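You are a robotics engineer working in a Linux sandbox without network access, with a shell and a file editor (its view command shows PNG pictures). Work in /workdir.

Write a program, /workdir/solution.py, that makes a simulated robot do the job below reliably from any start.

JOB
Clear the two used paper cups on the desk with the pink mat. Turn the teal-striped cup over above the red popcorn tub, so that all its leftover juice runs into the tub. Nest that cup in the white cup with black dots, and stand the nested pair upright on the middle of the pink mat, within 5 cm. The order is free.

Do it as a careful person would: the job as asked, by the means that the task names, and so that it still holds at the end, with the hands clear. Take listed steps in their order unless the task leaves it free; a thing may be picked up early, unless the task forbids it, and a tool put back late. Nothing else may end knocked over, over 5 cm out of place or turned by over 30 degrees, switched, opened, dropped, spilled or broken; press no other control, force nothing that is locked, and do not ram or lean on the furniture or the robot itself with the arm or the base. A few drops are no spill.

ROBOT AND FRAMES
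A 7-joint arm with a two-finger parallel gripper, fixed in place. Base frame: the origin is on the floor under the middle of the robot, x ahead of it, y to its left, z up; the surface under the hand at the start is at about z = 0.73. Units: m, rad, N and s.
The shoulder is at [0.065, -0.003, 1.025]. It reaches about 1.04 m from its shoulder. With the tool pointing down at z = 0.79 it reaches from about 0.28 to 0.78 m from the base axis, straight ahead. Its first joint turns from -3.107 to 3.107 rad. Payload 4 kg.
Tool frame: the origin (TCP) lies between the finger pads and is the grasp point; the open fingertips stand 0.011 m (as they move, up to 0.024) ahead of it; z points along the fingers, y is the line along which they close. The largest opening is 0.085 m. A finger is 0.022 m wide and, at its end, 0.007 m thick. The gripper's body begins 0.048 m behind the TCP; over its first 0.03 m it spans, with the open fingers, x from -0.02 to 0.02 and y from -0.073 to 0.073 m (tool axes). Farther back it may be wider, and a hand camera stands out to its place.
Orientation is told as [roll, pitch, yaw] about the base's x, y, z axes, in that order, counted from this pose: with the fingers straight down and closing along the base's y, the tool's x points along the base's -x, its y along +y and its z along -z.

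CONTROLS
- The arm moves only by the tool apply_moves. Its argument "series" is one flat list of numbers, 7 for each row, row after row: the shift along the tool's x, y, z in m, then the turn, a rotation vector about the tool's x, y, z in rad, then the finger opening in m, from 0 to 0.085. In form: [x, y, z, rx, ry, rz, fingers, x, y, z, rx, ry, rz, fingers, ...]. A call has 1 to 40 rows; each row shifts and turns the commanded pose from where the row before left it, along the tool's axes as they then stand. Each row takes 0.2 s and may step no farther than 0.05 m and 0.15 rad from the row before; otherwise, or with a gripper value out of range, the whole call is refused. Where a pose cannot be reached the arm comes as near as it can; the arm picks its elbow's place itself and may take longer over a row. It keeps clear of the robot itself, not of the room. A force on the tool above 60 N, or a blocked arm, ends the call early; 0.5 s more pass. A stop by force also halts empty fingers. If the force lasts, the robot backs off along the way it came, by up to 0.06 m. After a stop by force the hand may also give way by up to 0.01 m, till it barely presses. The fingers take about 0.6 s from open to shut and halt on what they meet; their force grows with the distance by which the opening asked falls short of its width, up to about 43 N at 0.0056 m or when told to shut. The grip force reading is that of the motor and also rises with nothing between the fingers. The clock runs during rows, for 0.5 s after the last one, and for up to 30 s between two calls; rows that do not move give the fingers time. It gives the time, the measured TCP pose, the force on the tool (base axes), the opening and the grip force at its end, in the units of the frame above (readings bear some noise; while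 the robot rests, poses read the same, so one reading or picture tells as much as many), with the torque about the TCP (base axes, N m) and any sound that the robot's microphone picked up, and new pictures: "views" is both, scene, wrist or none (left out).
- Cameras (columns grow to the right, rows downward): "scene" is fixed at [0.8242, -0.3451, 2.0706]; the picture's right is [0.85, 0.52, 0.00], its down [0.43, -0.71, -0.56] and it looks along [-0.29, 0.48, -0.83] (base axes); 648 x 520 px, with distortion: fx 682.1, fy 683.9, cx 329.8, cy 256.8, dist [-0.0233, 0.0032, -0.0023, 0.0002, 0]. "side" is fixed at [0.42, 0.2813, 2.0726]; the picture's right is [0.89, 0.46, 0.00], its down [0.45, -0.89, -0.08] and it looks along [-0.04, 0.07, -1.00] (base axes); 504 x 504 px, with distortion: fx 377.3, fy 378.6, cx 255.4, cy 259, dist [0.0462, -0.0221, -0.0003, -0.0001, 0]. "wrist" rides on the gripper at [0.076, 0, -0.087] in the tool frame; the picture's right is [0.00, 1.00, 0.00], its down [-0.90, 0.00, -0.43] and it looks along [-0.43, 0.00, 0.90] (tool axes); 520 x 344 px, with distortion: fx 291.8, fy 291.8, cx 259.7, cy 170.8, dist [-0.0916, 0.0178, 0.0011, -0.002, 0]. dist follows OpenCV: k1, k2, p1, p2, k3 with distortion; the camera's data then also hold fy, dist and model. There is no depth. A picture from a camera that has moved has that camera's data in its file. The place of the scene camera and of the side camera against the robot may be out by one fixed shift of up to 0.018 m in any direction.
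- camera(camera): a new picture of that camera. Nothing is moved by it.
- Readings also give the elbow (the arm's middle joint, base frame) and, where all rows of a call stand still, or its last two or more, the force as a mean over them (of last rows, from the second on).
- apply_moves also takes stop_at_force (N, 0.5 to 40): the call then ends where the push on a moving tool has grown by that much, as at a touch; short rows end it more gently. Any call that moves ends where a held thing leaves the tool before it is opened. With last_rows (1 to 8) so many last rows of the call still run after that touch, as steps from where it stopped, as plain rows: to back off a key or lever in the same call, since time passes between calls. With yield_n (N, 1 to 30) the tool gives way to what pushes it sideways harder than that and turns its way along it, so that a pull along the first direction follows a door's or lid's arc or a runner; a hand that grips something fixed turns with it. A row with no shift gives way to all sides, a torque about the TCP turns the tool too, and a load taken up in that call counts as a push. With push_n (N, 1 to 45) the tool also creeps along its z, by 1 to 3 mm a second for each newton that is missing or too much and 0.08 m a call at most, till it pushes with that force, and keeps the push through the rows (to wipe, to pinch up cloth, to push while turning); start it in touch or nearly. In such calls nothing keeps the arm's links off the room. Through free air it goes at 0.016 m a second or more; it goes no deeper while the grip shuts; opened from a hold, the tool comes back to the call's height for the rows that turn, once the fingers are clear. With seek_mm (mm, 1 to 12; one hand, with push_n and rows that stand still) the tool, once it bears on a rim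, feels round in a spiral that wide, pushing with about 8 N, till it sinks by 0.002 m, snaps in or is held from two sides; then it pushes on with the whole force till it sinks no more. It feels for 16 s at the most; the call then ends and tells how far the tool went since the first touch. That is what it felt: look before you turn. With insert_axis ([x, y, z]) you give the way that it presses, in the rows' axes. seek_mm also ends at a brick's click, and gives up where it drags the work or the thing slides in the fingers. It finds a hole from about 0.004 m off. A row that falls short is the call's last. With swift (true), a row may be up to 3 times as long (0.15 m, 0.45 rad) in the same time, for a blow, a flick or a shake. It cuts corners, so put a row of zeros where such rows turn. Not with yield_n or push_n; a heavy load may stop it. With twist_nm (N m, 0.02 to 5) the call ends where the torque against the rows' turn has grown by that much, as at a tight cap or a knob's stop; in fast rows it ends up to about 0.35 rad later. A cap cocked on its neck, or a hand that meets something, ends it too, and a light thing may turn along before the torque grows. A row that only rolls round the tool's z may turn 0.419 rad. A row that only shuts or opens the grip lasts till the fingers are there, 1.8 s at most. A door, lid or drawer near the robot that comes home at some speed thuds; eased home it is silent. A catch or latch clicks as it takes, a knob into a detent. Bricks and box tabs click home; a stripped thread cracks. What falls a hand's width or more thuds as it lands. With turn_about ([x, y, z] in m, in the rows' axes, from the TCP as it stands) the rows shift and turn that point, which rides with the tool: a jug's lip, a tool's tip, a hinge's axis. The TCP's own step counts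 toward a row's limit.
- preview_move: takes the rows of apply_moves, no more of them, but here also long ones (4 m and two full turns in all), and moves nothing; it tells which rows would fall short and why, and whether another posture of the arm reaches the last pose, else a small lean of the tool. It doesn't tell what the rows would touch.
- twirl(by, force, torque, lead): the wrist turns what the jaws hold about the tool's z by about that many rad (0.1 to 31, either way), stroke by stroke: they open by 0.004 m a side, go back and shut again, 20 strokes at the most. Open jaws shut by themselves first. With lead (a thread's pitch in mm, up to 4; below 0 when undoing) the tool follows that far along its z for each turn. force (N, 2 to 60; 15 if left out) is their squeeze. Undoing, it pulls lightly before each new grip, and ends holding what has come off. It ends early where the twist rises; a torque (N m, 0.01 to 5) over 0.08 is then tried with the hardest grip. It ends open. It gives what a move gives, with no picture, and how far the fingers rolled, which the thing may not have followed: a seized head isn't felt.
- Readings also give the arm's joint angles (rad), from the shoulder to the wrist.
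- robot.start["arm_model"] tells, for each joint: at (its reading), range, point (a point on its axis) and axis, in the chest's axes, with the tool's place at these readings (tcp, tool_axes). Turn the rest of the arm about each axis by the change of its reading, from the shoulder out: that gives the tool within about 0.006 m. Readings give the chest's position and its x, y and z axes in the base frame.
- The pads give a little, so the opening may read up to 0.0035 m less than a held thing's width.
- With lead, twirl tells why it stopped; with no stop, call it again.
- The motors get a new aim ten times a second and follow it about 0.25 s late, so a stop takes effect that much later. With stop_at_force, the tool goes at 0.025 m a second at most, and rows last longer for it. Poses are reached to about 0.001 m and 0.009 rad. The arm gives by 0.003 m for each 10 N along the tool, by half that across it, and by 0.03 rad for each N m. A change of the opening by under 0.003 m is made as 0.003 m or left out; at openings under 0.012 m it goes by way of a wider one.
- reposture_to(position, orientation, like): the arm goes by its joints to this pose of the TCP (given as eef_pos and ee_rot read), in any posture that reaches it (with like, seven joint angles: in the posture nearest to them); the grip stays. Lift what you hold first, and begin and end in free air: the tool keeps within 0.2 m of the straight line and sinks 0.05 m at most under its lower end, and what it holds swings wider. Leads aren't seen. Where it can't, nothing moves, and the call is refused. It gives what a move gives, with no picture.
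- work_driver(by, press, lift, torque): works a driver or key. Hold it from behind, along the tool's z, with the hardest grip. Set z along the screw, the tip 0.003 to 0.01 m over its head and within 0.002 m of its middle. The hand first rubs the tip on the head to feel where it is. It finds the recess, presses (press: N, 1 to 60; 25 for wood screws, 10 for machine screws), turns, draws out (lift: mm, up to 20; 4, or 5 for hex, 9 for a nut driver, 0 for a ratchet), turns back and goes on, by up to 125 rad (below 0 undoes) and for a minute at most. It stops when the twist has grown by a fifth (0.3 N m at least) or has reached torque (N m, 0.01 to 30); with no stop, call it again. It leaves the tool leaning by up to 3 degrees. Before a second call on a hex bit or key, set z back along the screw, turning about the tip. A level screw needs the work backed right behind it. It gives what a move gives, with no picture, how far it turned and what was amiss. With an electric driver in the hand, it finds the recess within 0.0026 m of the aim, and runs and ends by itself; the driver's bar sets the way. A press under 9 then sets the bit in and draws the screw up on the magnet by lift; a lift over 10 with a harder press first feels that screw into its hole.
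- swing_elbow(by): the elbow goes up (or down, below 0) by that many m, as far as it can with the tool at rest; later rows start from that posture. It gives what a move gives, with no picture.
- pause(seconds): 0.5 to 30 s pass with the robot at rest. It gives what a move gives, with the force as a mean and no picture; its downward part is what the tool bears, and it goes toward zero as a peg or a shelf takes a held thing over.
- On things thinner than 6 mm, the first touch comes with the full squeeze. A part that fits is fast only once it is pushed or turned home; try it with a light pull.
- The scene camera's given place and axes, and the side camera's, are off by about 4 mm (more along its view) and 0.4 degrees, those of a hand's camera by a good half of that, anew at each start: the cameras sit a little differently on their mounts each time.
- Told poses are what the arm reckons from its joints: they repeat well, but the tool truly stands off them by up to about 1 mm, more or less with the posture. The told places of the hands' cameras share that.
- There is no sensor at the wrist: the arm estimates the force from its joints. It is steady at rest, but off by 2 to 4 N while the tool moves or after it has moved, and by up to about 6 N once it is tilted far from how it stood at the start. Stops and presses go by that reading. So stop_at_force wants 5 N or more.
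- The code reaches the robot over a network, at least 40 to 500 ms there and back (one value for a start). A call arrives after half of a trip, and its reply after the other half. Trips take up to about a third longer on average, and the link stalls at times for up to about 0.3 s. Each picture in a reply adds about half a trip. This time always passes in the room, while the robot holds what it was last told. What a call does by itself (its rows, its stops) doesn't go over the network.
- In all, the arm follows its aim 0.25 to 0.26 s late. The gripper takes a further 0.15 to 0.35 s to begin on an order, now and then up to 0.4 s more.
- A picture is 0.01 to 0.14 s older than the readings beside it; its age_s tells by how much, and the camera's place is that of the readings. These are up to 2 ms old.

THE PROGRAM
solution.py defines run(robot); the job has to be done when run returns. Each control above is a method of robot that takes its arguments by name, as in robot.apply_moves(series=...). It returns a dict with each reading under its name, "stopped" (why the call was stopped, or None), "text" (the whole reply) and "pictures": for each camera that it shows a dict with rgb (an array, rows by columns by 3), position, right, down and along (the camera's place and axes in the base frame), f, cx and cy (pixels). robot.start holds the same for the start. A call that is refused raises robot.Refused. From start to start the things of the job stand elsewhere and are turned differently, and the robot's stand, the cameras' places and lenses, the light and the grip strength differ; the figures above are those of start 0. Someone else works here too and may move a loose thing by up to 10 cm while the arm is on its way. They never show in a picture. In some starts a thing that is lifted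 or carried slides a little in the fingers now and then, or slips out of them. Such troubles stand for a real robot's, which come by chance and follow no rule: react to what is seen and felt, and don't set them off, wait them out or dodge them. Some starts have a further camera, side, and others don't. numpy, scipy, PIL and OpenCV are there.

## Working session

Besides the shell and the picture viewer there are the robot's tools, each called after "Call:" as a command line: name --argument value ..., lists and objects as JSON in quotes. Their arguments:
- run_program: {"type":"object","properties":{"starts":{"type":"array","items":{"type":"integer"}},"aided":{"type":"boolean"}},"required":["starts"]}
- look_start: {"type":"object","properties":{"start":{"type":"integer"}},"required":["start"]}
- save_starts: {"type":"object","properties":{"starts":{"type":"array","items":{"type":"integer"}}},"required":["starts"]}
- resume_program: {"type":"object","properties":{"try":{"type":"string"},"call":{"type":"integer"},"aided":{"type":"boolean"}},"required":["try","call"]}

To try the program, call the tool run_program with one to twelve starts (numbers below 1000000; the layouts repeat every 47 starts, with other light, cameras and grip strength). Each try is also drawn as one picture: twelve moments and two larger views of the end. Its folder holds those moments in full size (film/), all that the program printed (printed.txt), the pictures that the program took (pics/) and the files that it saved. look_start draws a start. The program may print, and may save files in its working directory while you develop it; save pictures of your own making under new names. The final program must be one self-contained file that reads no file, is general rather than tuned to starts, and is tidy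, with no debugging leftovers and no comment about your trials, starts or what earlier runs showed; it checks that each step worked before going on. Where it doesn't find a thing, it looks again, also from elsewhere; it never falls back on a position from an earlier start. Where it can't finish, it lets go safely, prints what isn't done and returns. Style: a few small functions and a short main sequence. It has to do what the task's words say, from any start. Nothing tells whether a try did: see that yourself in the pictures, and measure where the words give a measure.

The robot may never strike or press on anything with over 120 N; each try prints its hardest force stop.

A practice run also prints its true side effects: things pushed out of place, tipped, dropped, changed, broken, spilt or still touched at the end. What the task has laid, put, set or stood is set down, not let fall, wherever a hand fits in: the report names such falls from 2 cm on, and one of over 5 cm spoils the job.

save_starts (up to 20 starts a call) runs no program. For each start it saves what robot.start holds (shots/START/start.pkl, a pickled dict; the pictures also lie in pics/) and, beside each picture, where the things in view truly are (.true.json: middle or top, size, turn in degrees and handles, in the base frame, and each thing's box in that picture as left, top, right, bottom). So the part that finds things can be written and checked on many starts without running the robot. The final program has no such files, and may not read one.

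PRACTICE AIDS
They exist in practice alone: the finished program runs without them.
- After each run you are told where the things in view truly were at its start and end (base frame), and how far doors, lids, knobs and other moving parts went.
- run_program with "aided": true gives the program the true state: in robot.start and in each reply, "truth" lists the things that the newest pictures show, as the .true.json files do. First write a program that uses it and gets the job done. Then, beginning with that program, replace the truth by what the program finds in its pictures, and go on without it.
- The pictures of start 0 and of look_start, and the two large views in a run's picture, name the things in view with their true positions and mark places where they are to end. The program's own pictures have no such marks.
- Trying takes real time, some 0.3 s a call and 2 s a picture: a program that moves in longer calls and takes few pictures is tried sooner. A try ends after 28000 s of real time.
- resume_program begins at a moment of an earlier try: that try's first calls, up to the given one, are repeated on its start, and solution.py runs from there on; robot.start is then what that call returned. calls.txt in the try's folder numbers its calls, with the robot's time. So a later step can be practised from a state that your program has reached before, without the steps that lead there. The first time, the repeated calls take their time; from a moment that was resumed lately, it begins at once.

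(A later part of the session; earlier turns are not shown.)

Call:
run_program --starts '[2,6,7,15]' --aided true

```text
start 2: the program ran to its end; ended at 265 s after 126 calls; force stops 0; side effects: none; picture: runs/031_start2/film.png
truly, at the start (base frame, m): treat cup middle [0.474, 0.069, 0.765], turned 65.0 degrees; popcorn tub middle [0.723, 0.203, 0.785], turned 91.0 degrees; treat cup middle [0.477, 0.353, 0.765], turned 27.0 degrees; pink desk mat middle [0.145, 0.654, 0.731], turned 47.0 degrees
truly, at the end (base frame, m): treat cup middle [0.144, 0.656, 0.795], turned 33.0 degrees; popcorn tub middle [0.723, 0.203, 0.785], turned 91.0 degrees; treat cup middle [0.144, 0.656, 0.768], turned -2.0 degrees; pink desk mat middle [0.145, 0.654, 0.731], turned 47.0 degrees
near [15. 12.] 0.32
centre_dotted: the dotted cup has moved
near [0. 0.] 0.7
near [0. 0.] 0.88
bite 6.7
posture [ 0.  0.  0. -0. -0. -0. -0.]
tub 58 78 302
empty_teal: the tub has moved
near [0. 3.] 0.71
bite 7.2
posture [ 0.1  0.   0.3  0.  -0.2 -0.1  0.1]
tub 43 0 162
bite 7.2
near [0. 3.] 0.63
Done.

start 6: the program ran to its end; ended at 273 s after 116 calls; force stops 0; side effects: none; picture: runs/031_start6/film.png
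truly, at the start (base frame, m): treat cup middle [0.422, 0.125, 0.765], turned -96.0 degrees; popcorn tub middle [0.539, -0.004, 0.785], turned 103.0 degrees; treat cup middle [0.603, 0.281, 0.765], turned -171.0 degrees; pink desk mat middle [0.145, 0.654, 0.731], turned 47.0 degrees
truly, at the end (base frame, m): treat cup middle [0.146, 0.657, 0.794], turned -1.0 degrees; popcorn tub middle [0.539, -0.004, 0.785], turned 103.0 degrees; treat cup middle [0.146, 0.657, 0.768], turned 172.0 degrees; pink desk mat middle [0.145, 0.654, 0.731], turned 47.0 degrees
near [0. 0.] 0.82
near [0. 0.] 0.8
bite 7.2
posture [ 0.1 -0.   0.1  0.  -0.1  0.   0. ]
tub 63 129 343
empty_teal: the tub has moved
near [-3.  3.] 0.64
bite 7.2
posture [ 0.2  0.   0.3  0.  -0.1 -0.1  0.1]
tub 57 0 194
bite 7.2
near [-3.  0.] 0.63
Done.

start 7: the program ran to its end; ended at 158 s after 81 calls; force stops 0; side effects: none; picture: runs/031_start7/film.png
truly, at the start (base frame, m): treat cup middle [0.501, 0.327, 0.765], turned -94.0 degrees; popcorn tub middle [0.536, 0.102, 0.785], turned -88.0 degrees; treat cup middle [0.762, 0.319, 0.765], turned 18.0 degrees; pink desk mat middle [0.216, 0.654, 0.731], turned 47.0 degrees
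truly, at the end (base frame, m): treat cup middle [0.218, 0.652, 0.795], turned -109.0 degrees; popcorn tub middle [0.536, 0.102, 0.785], turned -88.0 degrees; treat cup middle [0.218, 0.652, 0.768], turned 61.0 degrees; pink desk mat middle [0.216, 0.654, 0.731], turned 47.0 degrees
near [0. 0.] 0.75
near [0. 0.] 0.73
bite 7.2
posture [ 0. -0.  0. -0. -0. -0.  0.]
tub 47 19 201
bite 7.2
near [-3.  0.] 0.67
Done.

start 15: the program ran to its end; ended at 241 s after 125 calls; force stops 0; side effects: none; picture: runs/031_start15/film.png
truly, at the start (base frame, m): treat cup middle [0.504, 0.019, 0.765], turned -74.0 degrees; popcorn tub middle [0.687, 0.041, 0.785], turned 42.0 degrees; treat cup middle [0.724, 0.474, 0.765], turned 24.0 degrees; pink desk mat middle [0.216, 0.583, 0.731], turned 47.0 degrees
truly, at the end (base frame, m): treat cup middle [0.218, 0.585, 0.794], turned -112.0 degrees; popcorn tub middle [0.687, 0.041, 0.785], turned 42.0 degrees; treat cup middle [0.218, 0.585, 0.768], turned -1.0 degrees; pink desk mat middle [0.216, 0.583, 0.731], turned 47.0 degrees; plate pack middle [0.601, 0.742, 0.74], turned 45.0 degrees
truly, parts that move: grey office chair seat turns from 0 (shut) to 360 (open) degrees: 0 at the start, 0 to 0 on the way, 0 at the end
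near [ 6. 15.] 0.11
centre_dotted: the dotted cup has moved
near [0. 3.] 0.79
near [0. 3.] 0.81
bite 7.2
posture [-0.  0. -0. -0.  0.  0. -0.]
tub 13 0 106
empty_teal: the tub has moved
near [0. 0.] 0.75
bite 7.2
posture [ 0.2  0.   0.3  0.  -0.2 -0.2  0.1]
tub 53 0 194
bite 7.2
near [0. 0.] 0.63
Done.
```

```bash
cd /workdir; cat dev/main.py
```

```text
"""Empty the teal-striped cup into the popcorn tub and nest it in the dotted cup on the middle of the pink mat."""
from functools import partial
from itertools import islice

import cv2
import numpy as np
from scipy.ndimage import maximum_filter1d
from scipy.spatial.transform import Rotation

UP = np.array([0.0, 0.0, 1.0])
FLAT = np.array([1.0, 1.0, 0.0])

# The things (m), each known by the centre of its top rim. In the pair, a band of the teal cup stands out.
DESK_Z, MAT_Z, LYING_Z, MAT_SIZE = 0.73, 0.733, 0.764, (0.50, 0.72)
CUP_R, CUP_FOOT_R, CUP_H, BAND, TAPER = 0.0375, 0.027, 0.07, 0.025, 0.15
RADIUS = {"teal": CUP_R, "dotted": CUP_R, "pair": CUP_R, "tub": 0.0645}
HEIGHT = {"teal": CUP_H, "dotted": CUP_H, "pair": CUP_H + BAND, "tub": 0.11}
NAME = {"teal": "the teal cup", "dotted": "the dotted cup", "pair": "the nested pair", "tub": "the tub"}
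WORKSPACE, WORKSPACE_R = np.array([0.4, 0.1, 0.0]), 0.85

# The arm: link lengths, the joint ranges that plans keep to, and the hand as balls (x, y, z, radius; tool frame).
SHOULDER, UPPER_ARM, FOREARM, HAND = np.array([0.06, 0.0, 1.025]), 0.421, 0.314, 0.309
JOINT_LOW = np.array([-2.9, -2.0, -1.0, 0.55, -2.6, -1.85, -2.8])
JOINT_HIGH = np.array([2.9, 2.0, 1.0, 2.38, 2.6, 1.85, 2.8])
BALLS = np.array([(x, side * y, z, r) for side in (-1, 1) for x, y, z, r in [
    (0, .046, .003, .012), (0, .05, -.022, .015), (0, .055, -.06, .021), (0, .035, -.09, .025),
    (.076, .005, -.1, .025), (.06, .025, -.16, .025), (0, 0, -.1, .04), (0, 0, -.14, .046),
    (0, 0, -.19, .048), (0, 0, -.25, .05), (0, 0, -.31, .055)]])
TOOL_DOWN = np.diag([-1.0, 1.0, -1.0])
HEADINGS = np.radians(np.arange(-180, 180, 6))
TRAVEL_Z, CARRY_Z, OPEN, AJAR = 0.96, 0.85, 0.085, 0.036

# A cup is pinched by its wall, with the lower corners of the pads: the fingers' pitch and sideways lean, and the
# corners' place in the tool frame and depth under the rim.
PITCH, LEAN, CORNER, BITE = np.radians(40), 0.09, np.array([-0.011, 0.0, 0.024]), 0.018
SIDES = (-1, 1)


class Trouble(Exception):
    """A step did not work out."""


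# ---------------------------------------------------------------- geometry and planning

def turn(vector):
    return Rotation.from_rotvec(vector).as_matrix()


def ahead(heading):
    return np.array([np.cos(heading), np.sin(heading), 0.0])


def bearing(vector):
    return np.arctan2(vector[1], vector[0])


def wrapped(angle):
    return (angle + np.pi) % (2 * np.pi) - np.pi


def apart(a, b):
    return np.linalg.norm((a - b)[:2])


def at_height(point, z):
    return np.array([point[0], point[1], z])


def facing(heading, pitch, roll=0.0):
    """Tool axes with the fingers towards heading, pitched down, and the hand camera on top."""
    return Rotation.from_euler("ZYZ", [heading, np.pi / 2 + pitch, roll + np.pi]).as_matrix()


def joints(p, R):
    """Joint angles of the elbow-up posture for a tool pose, the wrist bent backwards where its roll allows."""
    d = p - HAND * R[:, 2] - SHOULDER
    bend = np.arccos(np.clip((d @ d - UPPER_ARM ** 2 - FOREARM ** 2) / (2 * UPPER_ARM * FOREARM), -1, 1))
    lean = np.arctan2(np.hypot(*d[:2]), d[2]) - np.arctan2(FOREARM * np.sin(bend), UPPER_ARM + FOREARM * np.cos(bend))
    wrist = Rotation.from_euler("ZY", [bearing(d), lean + bend]).as_matrix().T @ R
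    a, b, c = bearing(wrist[:, 2]), np.arccos(wrist[2, 2].clip(-1, 1)), np.arctan2(wrist[2, 1], -wrist[2, 0])
    if abs(a) > np.pi - JOINT_HIGH[4]:
        return np.array([bearing(d), lean, 0.0, bend, wrapped(np.pi - a), -b, -c])
    return np.array([bearing(d), lean, 0.0, bend, -a, b, wrapped(np.pi - c)])


def hop(q, goal):
    """The largest turn between two postures; a straight wrist may turn its two rolls against each other freely."""
    change = goal - q
    change[[4, 6]] = change[4] * min(abs(q[5]) + abs(goal[5]), 1), change[4] + change[6]
    return np.abs(change).max()


def gaps(way, obstacles, balls=BALLS):
    """For each pose of a way, the gap between the hand and upright things given as (rim, radius)."""
    centres = np.array([p + balls[:, :3] @ R.T for p, R in way])
    least = np.ones(len(way))
    for rim, radius in obstacles:
        beside, above = np.linalg.norm((centres - rim) * FLAT, axis=2) - radius, centres[..., 2] - rim[2]
        least = np.minimum(least, (np.hypot(beside.clip(0), above.clip(0)) - balls[:, 3]).min(1))
    return least


def strain(way):
    """The cost of taking the joints near to their limits or past them, and of turning the forearm."""
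    q = np.unwrap([joints(p, R) for p, R in way], axis=0)
    excess = np.maximum(JOINT_LOW - q, q - JOINT_HIGH).max()
    return 30 * max(excess, 0) + 2 * max(excess + 0.15, 0) + 0.25 * (abs(q[:, 4]).max() + 2 * np.ptp(q[:, 4]))


def best_way(ways, obstacles, open_side):
    """The key of the way that is in easy reach, clears the obstacles and keeps the wrist to the open side."""
    def cost(way):
        gap = gaps(way, obstacles).min()
        return strain(way) + 300 * max(0.012 - gap, 0) + 25 * max(0.05 - gap, 0) + 0.2 * way[0][1][:, 2] @ open_side
    return min(ways, key=lambda key: cost(ways[key]))


def in_steps(way, step, angle):
    """The poses after the first of a way, with as many put in between as keep each shift and turn that small."""
    steps = []
    for (p, R), (q, Q) in zip(way, way[1:]):
        spin = Rotation.from_matrix(R.T @ Q).as_rotvec()
        n = int(np.ceil(max(np.linalg.norm(q - p) / step, np.linalg.norm(spin) / angle, 1)))
        steps += [(p + (q - p) * i / n, R @ turn(spin * i / n)) for i in range(1, n + 1)]
    return steps


def arc(start, end, count, bulge=0.0):
    """Poses from start to end that take the wrist round the shoulder, on an arc that bulges out by so much."""
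    def polar(p, R):
        wrist = p - HAND * R[:, 2] - SHOULDER
        off = wrapped(bearing(R[:, 2]) - bearing(wrist))
        return [np.hypot(*wrist[:2]), bearing(wrist), off, np.arcsin(-R[2, 2]), np.arctan2(-R[2, 1], R[2, 0]), p[2], 0]
    way = []
    for reach, azimuth, off, pitch, roll, z, phase in np.linspace(polar(*start), polar(*end)[:-1] + [np.pi], count):
        R = facing(azimuth + off, pitch, roll)
        way.append((at_height(SHOULDER + (reach + bulge * np.sin(phase)) * ahead(azimuth) + HAND * R[:, 2], z), R))
    return way


def pinch(rim, heading, side):
    """The pose that holds an upright cup by its left (side 1) or right (side -1) wall."""
    lean = turn(-side * LEAN * ahead(heading))
    R = lean @ facing(heading, PITCH)
    wall_top = rim + side * (CUP_R - 0.003) * ahead(heading + np.pi / 2)
    return wall_top - BITE * lean[:, 2] + 0.0035 * ahead(heading) - R @ CORNER, R


def held_cup(R, side):
    """The offset of a pinched cup's rim from the TCP, and its axis, with the tool at axes R."""
    p, level = pinch(np.zeros(3), 0.0, side)
    return -R @ level.T @ p, R @ level.T @ UP


def carry_way(start, end, side, obstacles):
    """Poses that take a held cup from start to end a little above the desk: round the obstacles, else over them."""
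    rim, up = held_cup(np.eye(3), side)
    balls = np.vstack([BALLS, [*rim - 0.02 * up, 0.04], [*rim - 0.05 * up, 0.036]])
    ends = [(at_height(p, CARRY_Z), R) for p, R in (start, end)]
    count = 4 + int(apart(start[0], end[0]) / 0.04 + np.linalg.norm(start[1] - end[1]) / 0.3)
    ways = {bulge: arc(*ends, count, bulge) for bulge in np.linspace(-0.09, 0.12, 8)}
    way = ways[min(ways, key=lambda bulge: 3 * abs(bulge) + strain(ways[bulge])
                   + 10 * np.exp(-gaps(ways[bulge], obstacles, balls) / 0.04).mean())]
    heights = np.full(count, CARRY_Z)
    for _ in range(10):
        heights += 0.012 * (gaps([(at_height(p, z), R) for (p, R), z in zip(way, heights)], obstacles, balls) < 0.02)
    heights = maximum_filter1d(heights, 3)
    return [(at_height(p, z), R) for (p, R), z in zip(way, heights)] + [end]


def pick_way(rim, heading, side):
    """Poses to take a cup: look at it, close in, pinch it, lift it."""
    p, R = pinch(rim, heading, side)
    places = (at_height(p - 0.15 * ahead(heading), TRAVEL_Z), p - 0.06 * ahead(heading) + 0.04 * UP,
              p, at_height(p, TRAVEL_Z))
    return [(place, R) for place in places]


def lying_axis(lie):
    """The axis, from foot to mouth, of a cup that lies on its side with its mouth towards lie."""
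    return np.cos(TAPER) * ahead(lie) + np.sin(TAPER) * UP


def lying_way(middle, lie, heading, side):
    """Poses to take a lying cup in the same pinch as a standing one: come over it, close in, enter, pinch, lift."""
    tip = turn((np.pi / 2 - TAPER) * ahead(lie + np.pi / 2))
    p, R = pinch(CUP_H / 2 * UP, heading, side)
    near, entry, seat = (middle + tip @ (p + out * UP - back * ahead(heading))
                         for out, back in ((0.04, 0.06), (0.022, 0.01), (0, 0)))
    return [(place, tip @ R) for place in (at_height(near, TRAVEL_Z), near, entry, seat, at_height(seat, TRAVEL_Z))]


def set_down_way(rim, heading, side):
    """Poses to stand the held cup down: hover, seat it, and lift the open hand."""
    p, R = pinch(rim + 0.001 * UP, heading, side)
    return [(at_height(p, CARRY_Z), R), (p, R), (at_height(p, TRAVEL_Z), R)]


def nest_way(rim, heading, side):
    """Poses to nest the held cup: see the other cup beyond it, rise, hover, seat it."""
    above, R = pinch(rim + (CUP_H + 0.018) * UP, heading, side)
    return [(at_height(above - 0.13 * ahead(heading), CARRY_Z), R), (above - 0.1 * ahead(heading), R), (above, R),
            pinch(rim + BAND * UP, heading, side)]


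def pour_way(tub, heading, side, step=5):
    """Poses to roll the held cup upside down, its lip over the tub's middle and just clear of the tub."""
    level, way = pinch(tub, heading, side)[1], []
    for roll in np.radians(range(0, 171, step)):
        raised = np.interp(roll, np.radians((15, 170)), (0, PITCH + np.radians(15)))
        R = turn(-raised * ahead(heading + np.pi / 2)) @ level @ turn(side * roll * UP)
        rim, up = held_cup(R, side)
        tipping = ahead(bearing(up) if roll else heading - side * np.pi / 2)
        slope = tipping * up[2] - UP * np.hypot(*up[:2])
        lip, foot = rim + CUP_R * slope, rim - CUP_H * up + CUP_FOOT_R * slope
        lowest = min(lip[2], foot[2], (BALLS[:, :3] @ R[2] - BALLS[:, 3]).min())
        way.append((tub - 0.012 * tipping - lip * FLAT + (0.02 - lowest) * UP, R))
    return way


# ---------------------------------------------------------------- vision

def pixels(pic, points):
    """Column and row, as one complex number, at which a picture shows base-frame points."""
    x, y, z = np.moveaxis((points - pic["position"]) @ np.c_[pic["right"], pic["down"], pic["along"]], -1, 0)
    x, y = x / np.maximum(z, 1e-3), y / np.maximum(z, 1e-3)
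    k1, k2, p1, p2, k3 = pic.get("dist", np.zeros(5))
    s = np.minimum(x * x + y * y, 2.0)
    k = 1 + s * (k1 + s * (k2 + s * k3))
    u = pic["cx"] + pic["f"] * (x * k + 2 * p1 * x * y + p2 * (s + 2 * x * x))
    v = pic["cy"] + pic.get("fy", pic["f"]) * (y * k + 2 * p2 * x * y + p1 * (s + 2 * y * y))
    return np.where(s < 2, u + 1j * v, np.nan)


def sample(image, places):
    """An image's values at a grid of pixel places; NaN outside of it."""
    places = np.nan_to_num(places, nan=-9)
    return cv2.remap(np.float32(image), np.float32(places.real), np.float32(places.imag), cv2.INTER_LINEAR,
                     borderValue=[np.nan] * 4)


def colours(pic, points):
    return sample(pic["rgb"], pixels(pic, points)) + 1


def edges(rgb, blur):
    """Each pixel's edge as a complex number: up to 1 in size, and at twice the angle of the edge's normal."""
    shades = np.log(cv2.GaussianBlur(np.float32(rgb), (0, 0), blur) + 20)
    shades = shades @ np.float32([[1, 1.5, 1], [1, -1.5, 1], [1, 0, -2]]) / 2
    slope = np.nan_to_num(cv2.Sobel(shades, -1, 1, 0) + 1j * cv2.Sobel(shades, -1, 0, 1)) / 8
    return (slope ** 2).sum(2) / ((abs(slope) ** 2).sum(2) + (0.024 / blur) ** 2)


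def grid(centre, half, cell):
    steps = cell * np.arange(-round(half / cell), round(half / cell) + 1)
    x, y = np.meshgrid(steps, steps)
    return centre + np.dstack([x, y, 0 * x])


def circles(pic, centre, reach, radius, cell):
    """Yields (place, score from 0 to 1) of level circles of a radius within reach of centre, the clearest first."""
    points = grid(centre, reach + radius + 5 * cell, cell)
    edge = edges(colours(pic, points), 0.8)
    x, y, _ = np.moveaxis(grid(np.zeros(3), radius + 4 * cell, cell), -1, 0)
    ring = np.exp(-((np.hypot(x, y) - radius) / max(cell, 0.0015)) ** 2)
    ring = ring / ring.sum() * np.exp(2j * np.arctan2(y, x))
    score = cv2.filter2D(edge.real, -1, ring.real) + cv2.filter2D(edge.imag, -1, ring.imag)
    score[np.linalg.norm(points - centre, axis=2) > reach] = 0
    while score.max() > 0:
        peak = np.unravel_index(score.argmax(), score.shape)
        yield points[peak], score[peak]
        score[np.linalg.norm(points - points[peak], axis=2) < 1.4 * radius] = 0


def outlines(eye, rims, axes, height):
    """The lines that upright or lying cups show to an eye: the rim, the foot and the two flanks of each."""
    rims, axes, t = rims[:, None, None], axes[:, None, None], np.linspace(0, 1, 17)[:, None]
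    above = np.sum((eye - rims) * axes, axis=3, keepdims=True)
    across = eye - rims - above * axes
    distance = np.linalg.norm(across, axis=3, keepdims=True)
    flank = np.arccos(np.clip((CUP_R + TAPER * above) / distance, -1, 0.9))
    angle = np.concatenate([np.where(above > 0, np.pi, flank) * (2 * t - 1),
                            np.where(above < -height, np.pi, flank) * (2 * t - 1), flank + 0 * t, -flank + 0 * t], axis=1)
    down = np.array([0 * t, 1 + 0 * t, t, t])
    depth = CUP_H * down + (height - CUP_H) * (down > 0)
    outwards = (np.cos(angle) * across + np.sin(angle) * np.cross(axes, across)) / distance
    return rims - depth * axes + (CUP_R + (CUP_FOOT_R - CUP_R) * down) * outwards


def fit_cup(pic, rims, axes, height, tolerance):
    """Rim, axis and score (up to 1) of that one of the given cups whose outline lies best on the picture's edges."""
    edge = edges(pic["rgb"], max(tolerance * pic["f"] / np.linalg.norm(rims[0] - pic["position"]), 0.8))
    lines = pixels(pic, outlines(pic["position"], rims, axes, height))
    pieces, middles = (x.reshape(len(rims), -1) for x in (np.diff(lines), lines[..., 1:] - np.diff(lines) / 2))
    under = sample(edge.real, middles) + 1j * sample(edge.imag, middles)
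    score = np.nansum(-(under * np.exp(-2j * np.angle(pieces))).real * abs(pieces), 1) / (np.nansum(abs(pieces), 1) + 1)
    return rims[score.argmax()], axes[score.argmax()], score.max()


def fit_standing(pic, rim, height):
    """Rim and score of the standing cup that fits the picture best, near the given rim."""
    for reach in (0.02, 0.004):
        rims = grid(rim, reach, reach / 10).reshape(-1, 3)
        rim, _, score = fit_cup(pic, rims, UP + 0 * rims, height, 0.002)
    return rim, score


def fit_lying(pic, middle, lie=0.0, ranges=((0.024, 3.0), (0.006, 0.2))):
< truncated lines 310-533 >
...om any posture to the elbow-up one, high over the desk."""
        for offset, z in ((0, 1.1), (0, 1.2), (0.4, 1.15), (-0.4, 1.15)):
            if self.swing(at_height(0.7 * ahead(azimuth + offset), z), facing(azimuth + offset, 0.5)):
                return
        raise Trouble("the arm finds no way to its working posture")


class Desk:
    """Where the things are, as last seen; None for a thing that is in the hand or has to be searched for."""

    def __init__(self, arm):
        self.arm, self.at, self.corners = arm, dict.fromkeys(("teal", "dotted", "tub")), None
        self.bias, self.open_side = np.zeros(3), np.zeros(3)
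        self.poured, self.spilt, self.fallen = False, False, None

    def views(self, fixed=True):
        """Yields pictures of the desk: from the fixed cameras, then from the hand, sweeping over it."""
        for camera in ("scene", "side"):
            if fixed and camera in self.arm.robot.start["pictures"]:
                pic = self.arm.picture(camera)
                yield {**pic, "position": pic["position"] + self.bias}
        for azimuth in (0.3, 0.85, 1.3, -0.25, -0.8):
            for reach, pitch in ((0.5, 1.1), (0.66, 0.7)):
                self.arm.rise()
                if self.arm.swing(at_height(reach * ahead(azimuth), 1.12), facing(azimuth, pitch)):
                    yield self.arm.picture()

    def search(self, kind, fixed=True):
        """Finds a thing anywhere on the desk; an emptied teal cup may also be in the dotted one."""
        self.at[kind] = None
        for pic in self.views(fixed):
            for sought in ("pair", kind) if kind == "teal" and self.poured else (kind,):
                centre = at_height(WORKSPACE, DESK_Z + HEIGHT[sought])
                rim = spot(pic, sought, centre, WORKSPACE_R, 0.53 if fixed else 0.7, partial(self.vacant, sought))
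                if rim is not None:
                    return self.note(sought, rim)
            lying = kind != "tub" and spot_lying(pic, WORKSPACE, WORKSPACE_R, partial(self.vacant, kind))
            if lying:
                self.fallen = kind, lying[0]
                raise Trouble(f"{NAME[kind]} has fallen over")
        raise Trouble(f"{NAME[kind]} is nowhere to be seen")

    def note(self, kind, place):
        """Notes that a thing stands at a place; the pair takes the place of its two cups."""
        if kind == "pair":
            self.at = {"tub": self.at["tub"]}
        self.at[kind] = self.standing(kind, place)

    def survey(self):
        """Finds whatever is not known."""
        if self.corners is None:
            self.corners = mat_corners(self.views())
        if self.corners is None:
            raise Trouble("the pink mat is nowhere to be seen")
        for kind in ("tub", "pair", "teal", "dotted"):
            if kind in self.at and self.at[kind] is None:
                self.search(kind)
        self.open_side = ahead(bearing(self.at["tub"] - self.middle()))

    def middle(self):
        return at_height(self.corners.mean(0) + self.bias[:2], MAT_Z)

    def vacant(self, kind, place):
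        """Whether a thing can be at a place: behind the desk's edge, along which the mat runs, and in nothing else."""
        across = min(np.diff(self.corners[:3], axis=0), key=np.linalg.norm)
        across = ahead(bearing(across * np.sign(across @ self.middle()[:2])))
        others = self.obstacles(kind, "dotted") if kind == "pair" else self.obstacles(kind)
        if self.arm.held:
            others.append((self.arm.held_rim(), CUP_R / 2))
        return ((place - self.middle()) @ across > -MAT_SIZE[0] / 2 - 0.07
                and all(apart(place, rim) > radius for rim, radius in others))

    def standing(self, kind, place):
        """The rim of a thing that stands at a place, on the mat or on the bare desk."""
        on_mat = cv2.pointPolygonTest(self.corners, (place - self.bias)[:2].tolist(), False) > 0
        return at_height(place, (MAT_Z if on_mat else DESK_Z) + HEIGHT[kind])

    def look(self):
        """Follows things that were moved and learns the scene camera's bias. Returns the kinds the hand camera saw."""
        wrist, scene = self.arm.picture(), self.arm.picture("scene")
        corners = mat_corners([scene])
        if corners is not None:
            self.corners = corners
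        seen = set()
        for kind, rim in self.at.items():
            if rim is None:
                continue
            near = spot(wrist, kind, rim, 0.13, 0.48, partial(self.vacant, kind))
            far = spot(scene, kind, rim, 0.13, 0.6, partial(self.vacant, kind))
            if near is not None:
                seen.add(kind)
                self.at[kind] = self.standing(kind, near)
                if far is not None and apart(near, far) < 0.05:
                    self.bias = near - far
            elif far is not None and apart(far + self.bias, rim) > 0.025:
                self.at[kind] = self.standing(kind, far + self.bias)
        return seen

    def obstacles(self, *but):
        return [(rim, RADIUS[kind]) for kind, rim in self.at.items() if kind not in but and rim is not None]

    def plan(self, way_to, rim, sides, but=None):
        """The heading and side of the best way to a rim."""
        ways = {(heading, side): way_to(rim, heading, side) for heading in HEADINGS for side in sides}
        return best_way(ways, self.obstacles(but), self.open_side)

    def free_place(self):
        """A place on the mat that is off its middle, in easy reach and away from the other things."""
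        def worth(place):
            gaps = [apart(place, rim) - radius for rim, radius in self.obstacles()]
            return min([0.12] + gaps) - 0.3 * abs(np.hypot(*place[:2]) - 0.6) - 0.02 * bearing(place)
        return max((self.middle() + 0.19 * ahead(heading) for heading in HEADINGS), key=worth)


# ---------------------------------------------------------------- handling

def carry(arm, desk, pose):
    arm.follow(carry_way(arm.pose(), pose, arm.side, desk.obstacles()))


def approach(arm, desk, kind, way_to, sides):
    """Goes to the start of a way to a thing, until the thing is seen there and the way is clear.
    Returns the way's heading and side."""
    for misses in range(6):
        expected = desk.at[kind]
        choice = desk.plan(way_to, expected, sides, kind)
        way = way_to(expected, *choice)
        room = min(gaps(way, desk.obstacles(kind)).min() - 0.004, 0.03)
        if arm.held:
            carry(arm, desk, way[0])
        else:
            arm.travel(*way[0])
        seen = kind in desk.look()
        way = way_to(desk.at[kind], *choice)
        if apart(desk.at[kind], expected) > 0.03 or gaps(way, desk.obstacles(kind)).min() < room:
            continue
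        if seen:
            return choice
        if arm.held:
            break
        desk.search(kind, fixed=misses % 2 == 0)
    desk.at[kind] = None
    raise Trouble(f"{NAME[kind]} was not where it seemed to be")


def grasp(arm, desk, kind, heading, side):
    """Pinches the wall of an approached cup, once it is seen to stand still."""
    expected, arm.opening = desk.at[kind], AJAR
    arm.follow(pick_way(expected, heading, side)[1:2], step=0.03)
    pic = arm.picture()
    rim, score = close_circle(pic, expected, CUP_R, 0.003)
    print('near', np.round(1000*(rim-expected)[:2]), round(float(score),2))
    if score < 0.45 or apart(rim, expected) > 0.008:
        raise Trouble(f"{NAME[kind]} has moved")
    p, R = pinch(close_circle(pic, rim, CUP_R, 0.001)[0], heading, side)
    arm.follow([(p + 0.022 * UP - 0.01 * ahead(heading), R), (p, R)], step=0.02)
    arm.fingers(0.0)
    if not arm.gripping():
        raise Trouble(f"the fingers did not take {NAME[kind]}")


def pick(arm, desk, kind, heading, side):
    grasp(arm, desk, kind, heading, side)
    arm.held, arm.side, desk.at[kind] = kind, side, None
    p, R = arm.pose()
    arm.follow([(p + 0.015 * UP, R)], step=0.008)


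def let_go(arm):
    arm.held = None
    arm.fingers(AJAR)
    p, R = arm.pose()
    arm.follow([(p + 0.04 * UP, R)], step=0.02)


def set_down(arm, desk, place):
    """Stands the held cup at a place."""
    rim = desk.standing(arm.held, place)
    above, seat, _ = set_down_way(rim, *desk.plan(set_down_way, rim, [arm.side]))
    carry(arm, desk, above)
    arm.lower(*seat)
    desk.note(arm.held, place)
    let_go(arm)


def pour(arm, desk, heading):
    """Turns the held cup over above the tub, once the tub is seen under its lip, and upright again."""
    way = pour_way(desk.at["tub"], heading, arm.side)
    carry(arm, desk, way[0])
    arm.check_bite()
    print('posture', np.round(arm.reading["joint angles"] - joints(*way[0]), 1))
    if arm.side * (joints(*way[0])[6] - arm.reading["joint angles"][6]) > 1:
        raise Trouble("the wrist has no room left to turn the cup over")
    arm.follow(way[:9], step=0.025, angle=0.1)
    if not tub_in_place(arm.picture(), desk.at["tub"]):
        arm.follow(way[7::-1], step=0.025, angle=0.1)
        raise Trouble("the tub has moved")
    arm.follow(way[9:24], step=0.02, angle=0.05)
    arm.follow(way[24:] + way[-1:] * 10, step=0.02, angle=0.1)
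    arm.follow(way[:0:-3] + way[:1], angle=0.145)


def nest(arm, desk):
    """Lowers the held cup into the dotted one and lets go."""
    choice = approach(arm, desk, "dotted", nest_way, [arm.side])
    arm.check_bite()
    _, *way, seat = nest_way(desk.at["dotted"], *choice)
    arm.follow(way, step=0.035)
    arm.lower(*seat)
    desk.note("pair", desk.at["dotted"])
    let_go(arm)


def make_safe(arm, desk):
    """Stands down what is held and takes the open hand up out of the way."""
    if arm.held:
        p, R = arm.pose()
        if held_cup(R, arm.side)[1][2] < 0.99:
            high = at_height(p, max(p[2], TRAVEL_Z))
            arm.follow([(high, R), (high, pinch(p, bearing(R[:, 2]), arm.side)[1])], step=0.03)
        set_down(arm, desk, desk.free_place())
    elif arm.opening < AJAR:
        let_go(arm)
    arm.rise()


def stand_up(arm, desk):
    """Takes the cup that has fallen over by the wall of its mouth and stands it on the mat."""
    (kind, place), desk.fallen, arm.opening = desk.fallen, None, AJAR
    azimuth = bearing(place)
    arm.travel(at_height(place - 0.1 * ahead(azimuth), TRAVEL_Z), facing(azimuth, 1.0))
    lying = spot_lying(arm.picture(), place, 0.13, partial(desk.vacant, kind))
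    if not lying:
        raise Trouble("the fallen cup is not where it seemed to be")
    desk.spilt |= kind == "teal" and not desk.poured
    ways = {(heading, side): lying_way(*lying, heading, side) for heading in HEADINGS for side in SIDES}
    heading, side = best_way(ways, desk.obstacles() + [(at_height(place, DESK_Z), 1.0)], 8 * UP)
    over, near, *_ = ways[heading, side]
    print('way', np.degrees(heading), side, np.round(joints(*near), 2), strain(ways[heading, side]))
    if strain(ways[heading, side]) > 8:
        raise Trouble("the mouth of the fallen cup is out of reach")
    arm.travel(*over)
    arm.follow([near], step=0.03)
    middle, lie, score = fit_lying(arm.picture(), *lying, ranges=[(0.008, 0.1)])
    print('near', middle, lie, score)
    if score < 0.55:
        raise Trouble("the fallen cup has rolled on")
    _, _, entry, seat, lifted = lying_way(middle, lie, heading, side)
    arm.follow([entry, seat], step=0.015)
    arm.fingers(0.0)
    arm.held, arm.side = kind, side
    arm.follow([lifted], step=0.03)
    arm.travel(*pinch(at_height(0.62 * ahead(azimuth), TRAVEL_Z), azimuth, side))
    set_down(arm, desk, desk.free_place())
    desk.at[kind] = None


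# ---------------------------------------------------------------- the job

def get_ready(arm, desk):
    """find the things and take up a working posture"""
    desk.survey()
    arm.take_posture(bearing(desk.at["dotted"]))


def centre_dotted(arm, desk):
    """stand the dotted cup on the middle of the mat"""
    for _ in range(3):
        choice = approach(arm, desk, "dotted", pick_way, SIDES)
        if apart(desk.at["dotted"], desk.middle()) < 0.022:
            return
        pick(arm, desk, "dotted", *choice)
        set_down(arm, desk, desk.middle())
    raise Trouble("the dotted cup does not stay on the middle of the mat")


def empty_teal(arm, desk):
    """pour the juice of the teal cup into the tub"""
    approach(arm, desk, "tub", pick_way, SIDES)
    headings = {side: desk.plan(partial(pour_way, step=34), desk.at["tub"], [side], "tub")[0] for side in SIDES}
    onward = {side: pour_way(desk.at["tub"], headings[side], side)[:1] for side in SIDES}
    choice = approach(arm, desk, "teal", lambda rim, heading, side: pick_way(rim, heading, side) + onward[side], SIDES)
    pick(arm, desk, "teal", *choice)
    pour(arm, desk, headings[arm.side])
    if has_juice(arm.picture(), arm.held_rim()):
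        raise Trouble("there is still juice in the teal cup")
    desk.poured = True


def nest_teal(arm, desk):
    """nest the teal cup in the dotted one"""
    if "pair" not in desk.at:
        if not arm.held:
            approach(arm, desk, "dotted", pick_way, SIDES)
            pick(arm, desk, "teal", *approach(arm, desk, "teal", pick_way, SIDES))
        nest(arm, desk)
    try:
        approach(arm, desk, "pair", pick_way, SIDES)
    except Trouble:
        desk.at = {"tub": desk.at["tub"], "teal": None, "dotted": None}
        raise


def centre_pair(arm, desk):
    """leave the nested pair on the middle of the mat"""
    for _ in range(3):
        choice = approach(arm, desk, "pair", pick_way, SIDES)
        shift = (desk.middle() - desk.at["pair"]) * FLAT
        if np.linalg.norm(shift) < 0.03:
            return
        grasp(arm, desk, "pair", *choice)
        p, R = arm.pose()
        arm.follow([(p + shift, R)], step=0.008)
        desk.note("pair", desk.middle())
        let_go(arm)
    raise Trouble("the nested pair does not stay on the middle of the mat")


def attempt(step, arm, desk, tries=12):
    """Runs a step until it works, looking anew for lost things in between. Returns whether it worked."""
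    for again in range(tries):
        try:
            if again:
                make_safe(arm, desk)
                if desk.fallen:
                    stand_up(arm, desk)
                desk.survey()
            step(arm, desk)
            return True
        except (Trouble, arm.robot.Refused) as trouble:
            print(f"{step.__name__}: {trouble}")
    return False


def run(robot):
    arm = Arm(robot)
    desk = Desk(arm)
    steps = [get_ready, centre_dotted, empty_teal, nest_teal, centre_pair]
    while steps and attempt(steps[0], arm, desk):
        steps.pop(0)
    if steps:
        try:
            make_safe(arm, desk)
        except (Trouble, robot.Refused) as trouble:
            print(f"make_safe: {trouble}")
    undone = [step.__doc__ for step in steps] + ["keep the juice off the desk"] * desk.spilt
    print("Not done: " + "; ".join(undone) if undone else "Done.")
```

```bash
cd /workdir; sed -n 305,540p dev/main.py
```

```text
    return rim, score


def fit_lying(pic, middle, lie=0.0, ranges=((0.024, 3.0), (0.006, 0.2))):
    """Middle, lie and score of the lying cup that fits the picture best, within ever narrower ranges of both."""
    for reach, spread in ranges:
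        middles = grid(at_height(middle, LYING_Z), reach, reach / 6).reshape(-1, 3)
        axes = np.repeat([lying_axis(lie + angle) for angle in np.linspace(-spread, spread, 23)], len(middles), axis=0)
        rim, axis, score = fit_cup(pic, np.tile(middles, (23, 1)) + CUP_H / 2 * axes, axes, CUP_H, 0.0017)
        middle, lie = rim - CUP_H / 2 * axis, bearing(axis)
    return middle, lie, score


def wall(pic, rim, radius, angles, depths):
    """Red, green and blue samples of a tapered wall; angle 0 is the side towards the camera."""
    angle, depth = np.meshgrid(bearing(pic["position"] - rim) + np.linspace(*angles, 36), np.linspace(*depths, 12))
    r = radius - depth * TAPER
    rgb = colours(pic, rim + np.dstack([r * np.cos(angle), r * np.sin(angle), -depth])).reshape(-1, 3)
    return rgb[np.isfinite(rgb[:, 0])].T


def is_red(r, g, b):
    return (r > 1.33 * np.maximum(g, b)) & (b > 0.8 * g)


def tub_in_place(pic, rim):
    """Whether the red that shows past the held cup reaches out to the tub's rim and no farther."""
    points = grid(rim, 0.16, 0.004)
    red = is_red(*np.moveaxis(cv2.GaussianBlur(colours(pic, points), (0, 0), 1) + 8, -1, 0))
    beyond = np.linalg.norm(points - rim, axis=2)[red] - RADIUS["tub"]
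    print('tub', np.sum(abs(beyond + 0.01) < 0.01), np.sum(beyond > 0.015), len(beyond))
    return np.sum(abs(beyond + 0.01) < 0.01) > 20 + np.sum(beyond > 0.015)


def looks_like(pic, kind, rim):
    """Whether the walls under a rim have the colours of that kind of thing."""
    if kind == "tub":
        red = is_red(*wall(pic, rim, RADIUS[kind] - 0.005, (-np.pi, np.pi), (0, 0.008)))
        return red.size > 100 and red.mean() > 0.25
    inside = wall(pic, rim, CUP_R, (np.pi - 0.8, np.pi + 0.8), (0.005, 0.018))
    band = wall(pic, rim, CUP_R, (-0.8, 0.8), (0.005, BAND - 0.005))
    body = wall(pic, rim - (HEIGHT[kind] - CUP_H) * UP, CUP_R, (-0.8, 0.8), (0.015, 0.06))
    slant = apart(pic["position"], rim) / (pic["position"] - rim)[2]
    if slant < 0.26 or min(inside.shape[1], band.shape[1], body.shape[1]) < 200:
        return False
    paper = np.median(inside, axis=1)
    if paper.min() < 0.7 * paper.max() or paper.max() < 70:
        return False
    teal_band, teal_body = (np.mean(g / r > 1.1 * max(paper[1] / paper[0], 1)) for r, g, _ in (band, body))
    shade = body.sum(0)
    dotted = teal_body < 0.02 and (slant < 0.45 or np.percentile(shade, 3) < 0.85 * np.median(shade))
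    return {"teal": teal_body > 0.1, "dotted": dotted, "pair": dotted and teal_band > 0.1}[kind]


def spot(pic, kind, centre, reach, least, possible):
    """The rim of the clearest standing thing of that kind at a possible place within reach of centre, or None."""
    for rim, score in circles(pic, centre, reach, RADIUS[kind], 0.003):
        if score < least - 0.12:
            return None
        if not possible(rim):
            continue
        rim, outline = (rim, score) if kind == "tub" else fit_standing(pic, rim, HEIGHT[kind])
        if (score + outline) / 2 > least and possible(rim) and looks_like(pic, kind, rim):
            if kind == "tub" or fit_lying(pic, rim)[2] < outline + 0.05:
                return rim


def spot_lying(pic, centre, reach, possible):
    """Middle and lie of a cup on its side at a possible place within reach of centre, or None."""
    middles = (middle for middle, _ in circles(pic, at_height(centre, LYING_Z), reach, 0.036, 0.003))
    fits = [fit_lying(pic, middle) for middle in islice(filter(possible, middles), 8)]
    middle, lie, score = max(fits, key=lambda fit: fit[2], default=(None, None, 0))
    print('lying', middle, lie, score)
    return (middle, lie) if score > 0.66 else None


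def pink_area(pic, points):
    r, g, b = np.moveaxis(cv2.GaussianBlur(colours(pic, points), (0, 0), 1), -1, 0)
    pink = (r + b > 2.2 * g) & (r > 1.05 * g) & (b > 0.9 * g) & (g > 60) & (r < 1.7 * g)
    return cv2.morphologyEx(pink.astype(np.uint8), cv2.MORPH_OPEN, np.ones((7, 7)))


def mat_corners(pics):
    """The corners of the mat from as few of the pictures as show its whole extent, or None."""
    points, pink = grid(at_height(WORKSPACE, MAT_Z), 1.2, 0.004), 0
    for pic in pics:
        pink = pink | pink_area(pic, points)
        count, labels, stats, _ = cv2.connectedComponentsWithStats(pink)
        pieces = sorted(range(1, count), key=lambda i: -stats[i, cv2.CC_STAT_AREA])
        for n in range(1, min(len(pieces), 3) + 1):
            box = cv2.minAreaRect(np.float32(points[np.isin(labels, pieces[:n])][:, :2]))
            if np.allclose(sorted(box[1]), MAT_SIZE, atol=0.035):
                return cv2.boxPoints(box)


def finger_offset(pic, p, R):
    """How far to the side the hand camera shows the fingers' plane of symmetry."""
    y, z = np.meshgrid(np.linspace(-0.07, 0.07, 281), np.linspace(-0.025, 0.01, 36))
    shade = np.log(colours(pic, p + np.dstack([0 * y, y, z]) @ R.T).sum(2))
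    mirrored = -sum(np.convolve(row, row) for row in np.nan_to_num(np.gradient(shade, axis=1)))
    return 0.00025 * (mirrored[280 - 32:280 + 33].argmax() - 32)


def has_juice(pic, rim):
    r, g, b = np.moveaxis(colours(pic, grid(rim - 0.06 * UP, 0.016, 0.002)), -1, 0)
    return np.mean((b < 0.45 * r) & (r > g)) > 0.2


def close_circle(pic, centre, radius, cell):
    """Place and score of a circle so close to the camera that its apparent size is uncertain."""
    found = [next(circles(pic, centre, 0.025, radius * scale, cell), (centre, 0)) for scale in (0.93, 0.965, 1)]
    return max(found, key=lambda circle: circle[1])


# ---------------------------------------------------------------- the robot

class Arm:
    """Moves the tool through base-frame poses (position, axes)."""

    def __init__(self, robot):
        self.robot, self.reading, self.opening = robot, robot.start, OPEN
        self.held, self.side, self.offsets = None, 1, []

    def pose(self):
        turned = Rotation.from_euler("xyz", self.reading["ee_rot"]).as_matrix()
        return np.array(self.reading["eef_pos"]), turned @ TOOL_DOWN

    def held_rim(self):
        p, R = self.pose()
        return p + held_cup(R, self.side)[0]

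    def picture(self, camera="wrist"):
        pic = self.robot.camera(camera=camera)["pictures"][camera]
        if camera != "wrist":
            return pic
        if not self.held:
            self.offsets.append(finger_offset(pic, *self.pose()))
        return {**pic, "position": pic["position"] - np.median(self.offsets) * np.asarray(pic["right"])}

    def fingers(self, opening):
        """Sets the opening and gives the fingers time until their readings are steady."""
        self.opening = opening
        for rows in (4, 1, 2, 2, 2):
            before = self.reading["width"]
            self.reading = self.robot.apply_moves(series=[0, 0, 0, 0, 0, 0, opening] * rows)
            if rows < 4 and abs(self.reading["width"] - before) < 0.0007 and not self.reading["stopped"]:
                return

    def gripping(self):
        return self.reading["width"] > 0.002 and self.reading["finger_force"] > 1

    def check_bite(self):
        """The deeper the flat pads reach into the round cup, the wider they stand."""
        print('bite', round(1000 * self.reading["width"], 1))
        if self.reading["width"] < 0.004:
            raise Trouble("the cup has slid too far down in the fingers")

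    def check_grip(self):
        if self.held and (self.reading["stopped"] or not self.gripping()):
            self.fingers(self.opening)
            if not self.gripping():
                self.held = None
                raise Trouble("the cup slipped out of the fingers")

    def send(self, steps, **options):
        """Goes through poses that lie a row apart, in one call."""
        (p, R), rows = self.pose(), []
        for q, Q in steps:
            rows += [*R.T @ (q - p), *Rotation.from_matrix(R.T @ Q).as_rotvec(), self.opening]
            p, R = q, Q
        self.reading = self.robot.apply_moves(series=[float(x) for x in rows], **options)
        stop = self.reading["stopped"]
        self.check_grip()
        return stop

    def follow(self, way, step=0.045, angle=0.13):
        """Goes through the poses in straight steps; raises Trouble if stopped, or if a held cup is lost."""
        steps = in_steps([self.pose()] + way, step, angle)
        for _ in range(8):
            stop, (p, R) = self.send(steps[:40]), self.pose()
            misses = [np.linalg.norm(q - p) + 0.1 * np.linalg.norm(Q - R) for q, Q in steps[:40]]
            if stop and "left the tool" in stop:
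                steps = in_steps([(p, R)] + steps[int(np.argmin(misses)):], step, angle)
            elif stop or misses[-1] > 0.015:
                raise Trouble(f"the arm did not get there ({stop})")
            else:
                steps = steps[40:]
            if not steps:
                return
        raise Trouble("the move was stopped again and again")

    def lower(self, p, R):
        """Lowers the held cup to a pose, or until it touches down shortly before."""
        for _ in range(3):
            stop = self.send(in_steps([self.pose(), (p, R)], 0.004, 0.05)[:40], stop_at_force=7)
            if not stop or "left the tool" not in stop:
                break
        if self.pose()[0][2] > p[2] + 0.016:
            raise Trouble("the cup met something on its way down")

    def rise(self):
        """Goes straight up to travel height."""
        p, R = self.pose()
        if p[2] < TRAVEL_Z - 0.005:
            self.follow([(at_height(p, TRAVEL_Z), R)])

    def swing(self, p, R):
        """Goes by the joints to a pose in the elbow-up posture. Returns whether the arm found a way."""
        try:
            self.reading = self.robot.reposture_to(
                position=p.tolist(), like=joints(p, R).tolist(),
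                orientation=Rotation.from_matrix(R @ TOOL_DOWN).as_euler("xyz").tolist())
        except self.robot.Refused:
            return False
        return not self.reading["stopped"]

    def travel(self, p, R):
        """Takes the hand over everything to a pose, in hops that are short enough to keep its height."""
        self.rise()
        way = arc(self.pose(), (at_height(p, max(p[2], TRAVEL_Z)), R), 40)
        for pose, following in zip(way, way[1:] + [None]):
            if following is None or hop(self.reading["joint angles"], joints(*following)) > 1.4:
                if not self.swing(*pose):
                    self.follow([pose], step=0.025)
        self.follow([(p, R)], step=0.025)

    def take_posture(self, azimuth):
        """Brings the arm from any posture to the elbow-up one, high over the desk."""
        for offset, z in ((0, 1.1), (0, 1.2), (0.4, 1.15), (-0.4, 1.15)):
            if self.swing(at_height(0.7 * ahead(azimuth + offset), z), facing(azimuth + offset, 0.5)):
                return
        raise Trouble("the arm finds no way to its working posture")


class Desk:
    """Where the things are, as last seen; None for a thing that is in the hand or has to be searched for."""
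```

```bash
cd /workdir; cat dev/wrap.py; cat dev/ed.py; ls runs | tail -8; python3 -m pyflakes dev/main.py 2>&1 | head
```

```text
# ================= development logging only
import pickle as _pk, sys as _sys
_run = run
class _Log:
    def __init__(s, robot):
        s._r = robot; s.start = {**robot.start, 'pictures': {'scene': None, **robot.start.get('pictures', {})}}; s.Refused = robot.Refused; s.rec = []; s.n = 0; s.f = open('trace.txt', 'w'); s.last = None; s.T = None; s.off = None
    def __getattr__(s, name):
        def call(**k):
            r = getattr(s._r, name)(**k); s.n += 1
            fr = _sys._getframe(1); st = []
            while fr and fr.f_code.co_name not in ('run', 'attempt'): st.append(fr.f_code.co_name); fr = fr.f_back
            line = '%d %s %s' % (s.n, '/'.join(st[::-1]), k.get('camera', len(k.get('series', [])) // 7))
            if 'eef_pos' in r:
                s.last = r
                line += ' t%.1f %s w%.1f f%.1f Fz%.0f' % (r['time_s'], np.round(r['eef_pos'], 3).tolist(), 1000 * r['width'], r['finger_force'], r['ft_force'][2])
            snap = False
            if 'truth' in r:
                T = ' '.join('%s%s/%d' % (t['name'][:1], t['centre'], t['tilt']) for t in r['truth'] if t['name'] in ('treat cup', 'popcorn tub'))
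                cups = [t for t in r['truth'] if t['name'] == 'treat cup']
                if _D and _D[0].arm.held and cups and s.last:
                    p = np.array(s.last['eef_pos']); R = Rotation.from_euler('xyz', s.last['ee_rot']).as_matrix() @ TOOL_DOWN
                    t = min(cups, key=lambda t: np.linalg.norm(t['centre'] - p))
                    o, up = held_cup(R, _D[0].arm.side); off = 1000 * pinch(p, 0., _D[0].arm.side)[1] @ R.T @ (t['centre'] - p - o + .035 * up)
                    line += ' H%s/%d' % (np.round(off).astype(int).tolist(), t['tilt'])
                    snap = name != 'camera' and (s.off is None or np.linalg.norm(off - s.off) > 3)
                    if snap: s.off = off
                else:
                    s.off = None
                    if T != s.T: line += ' T:' + T
                    s.T = T
            if r.get('stopped'): line += ' STOP ' + r['stopped'][:60]
            line += ''.join(' ##' + x for x in r['text'].split('\n') if 'sound' in x or 'heard' in x or 'short' in x)
            if 'eef_pos' in r: line += ' |q%s el%s' % (np.round(r['joint angles'], 1).tolist(), np.round(r['elbow'], 2).tolist())
            s.f.write(line + '\n'); s.f.flush()
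            s.rec.append((s.n, name, '/'.join(st[::-1]), {a: b for a, b in r.items() if a != 'pictures'}, dict(_D[0].at) if _D else {}, list(r.get('pictures', {}))))
            if snap: s.camera(camera='wrist')
            return r
        return call
_D = []
_init = Desk.__init__
def _i(s, arm): _init(s, arm); _D.append(s)
Desk.__init__ = _i
def run(robot):
    r = _Log(robot)
    try: _run(r)
    finally: _pk.dump(r.rec, open('rec.pkl', 'wb'))
class Ed:
    def __init__(s,f='/workdir/dev/main.py'): s.f=f; s.s=open(f).read()
    def rep(s,a,b):
        assert s.s.count(a)==1,(s.s.count(a),a)
        s.s=s.s.replace(a,b)
    def cut(s,a,b,new):
        assert s.s.count(a)==1,(s.s.count(a),a)
        i=s.s.index(a); j=s.s.index(b,i) if b else len(s.s); s.s=s.s[:i]+new+s.s[j:]
    def save(s): open(s.f,'w').write(s.s)
027_start3
028_start5
029_start9
030_start13
031_start15
031_start2
031_start6
031_start7
python3.13: No module named pyflakes
```

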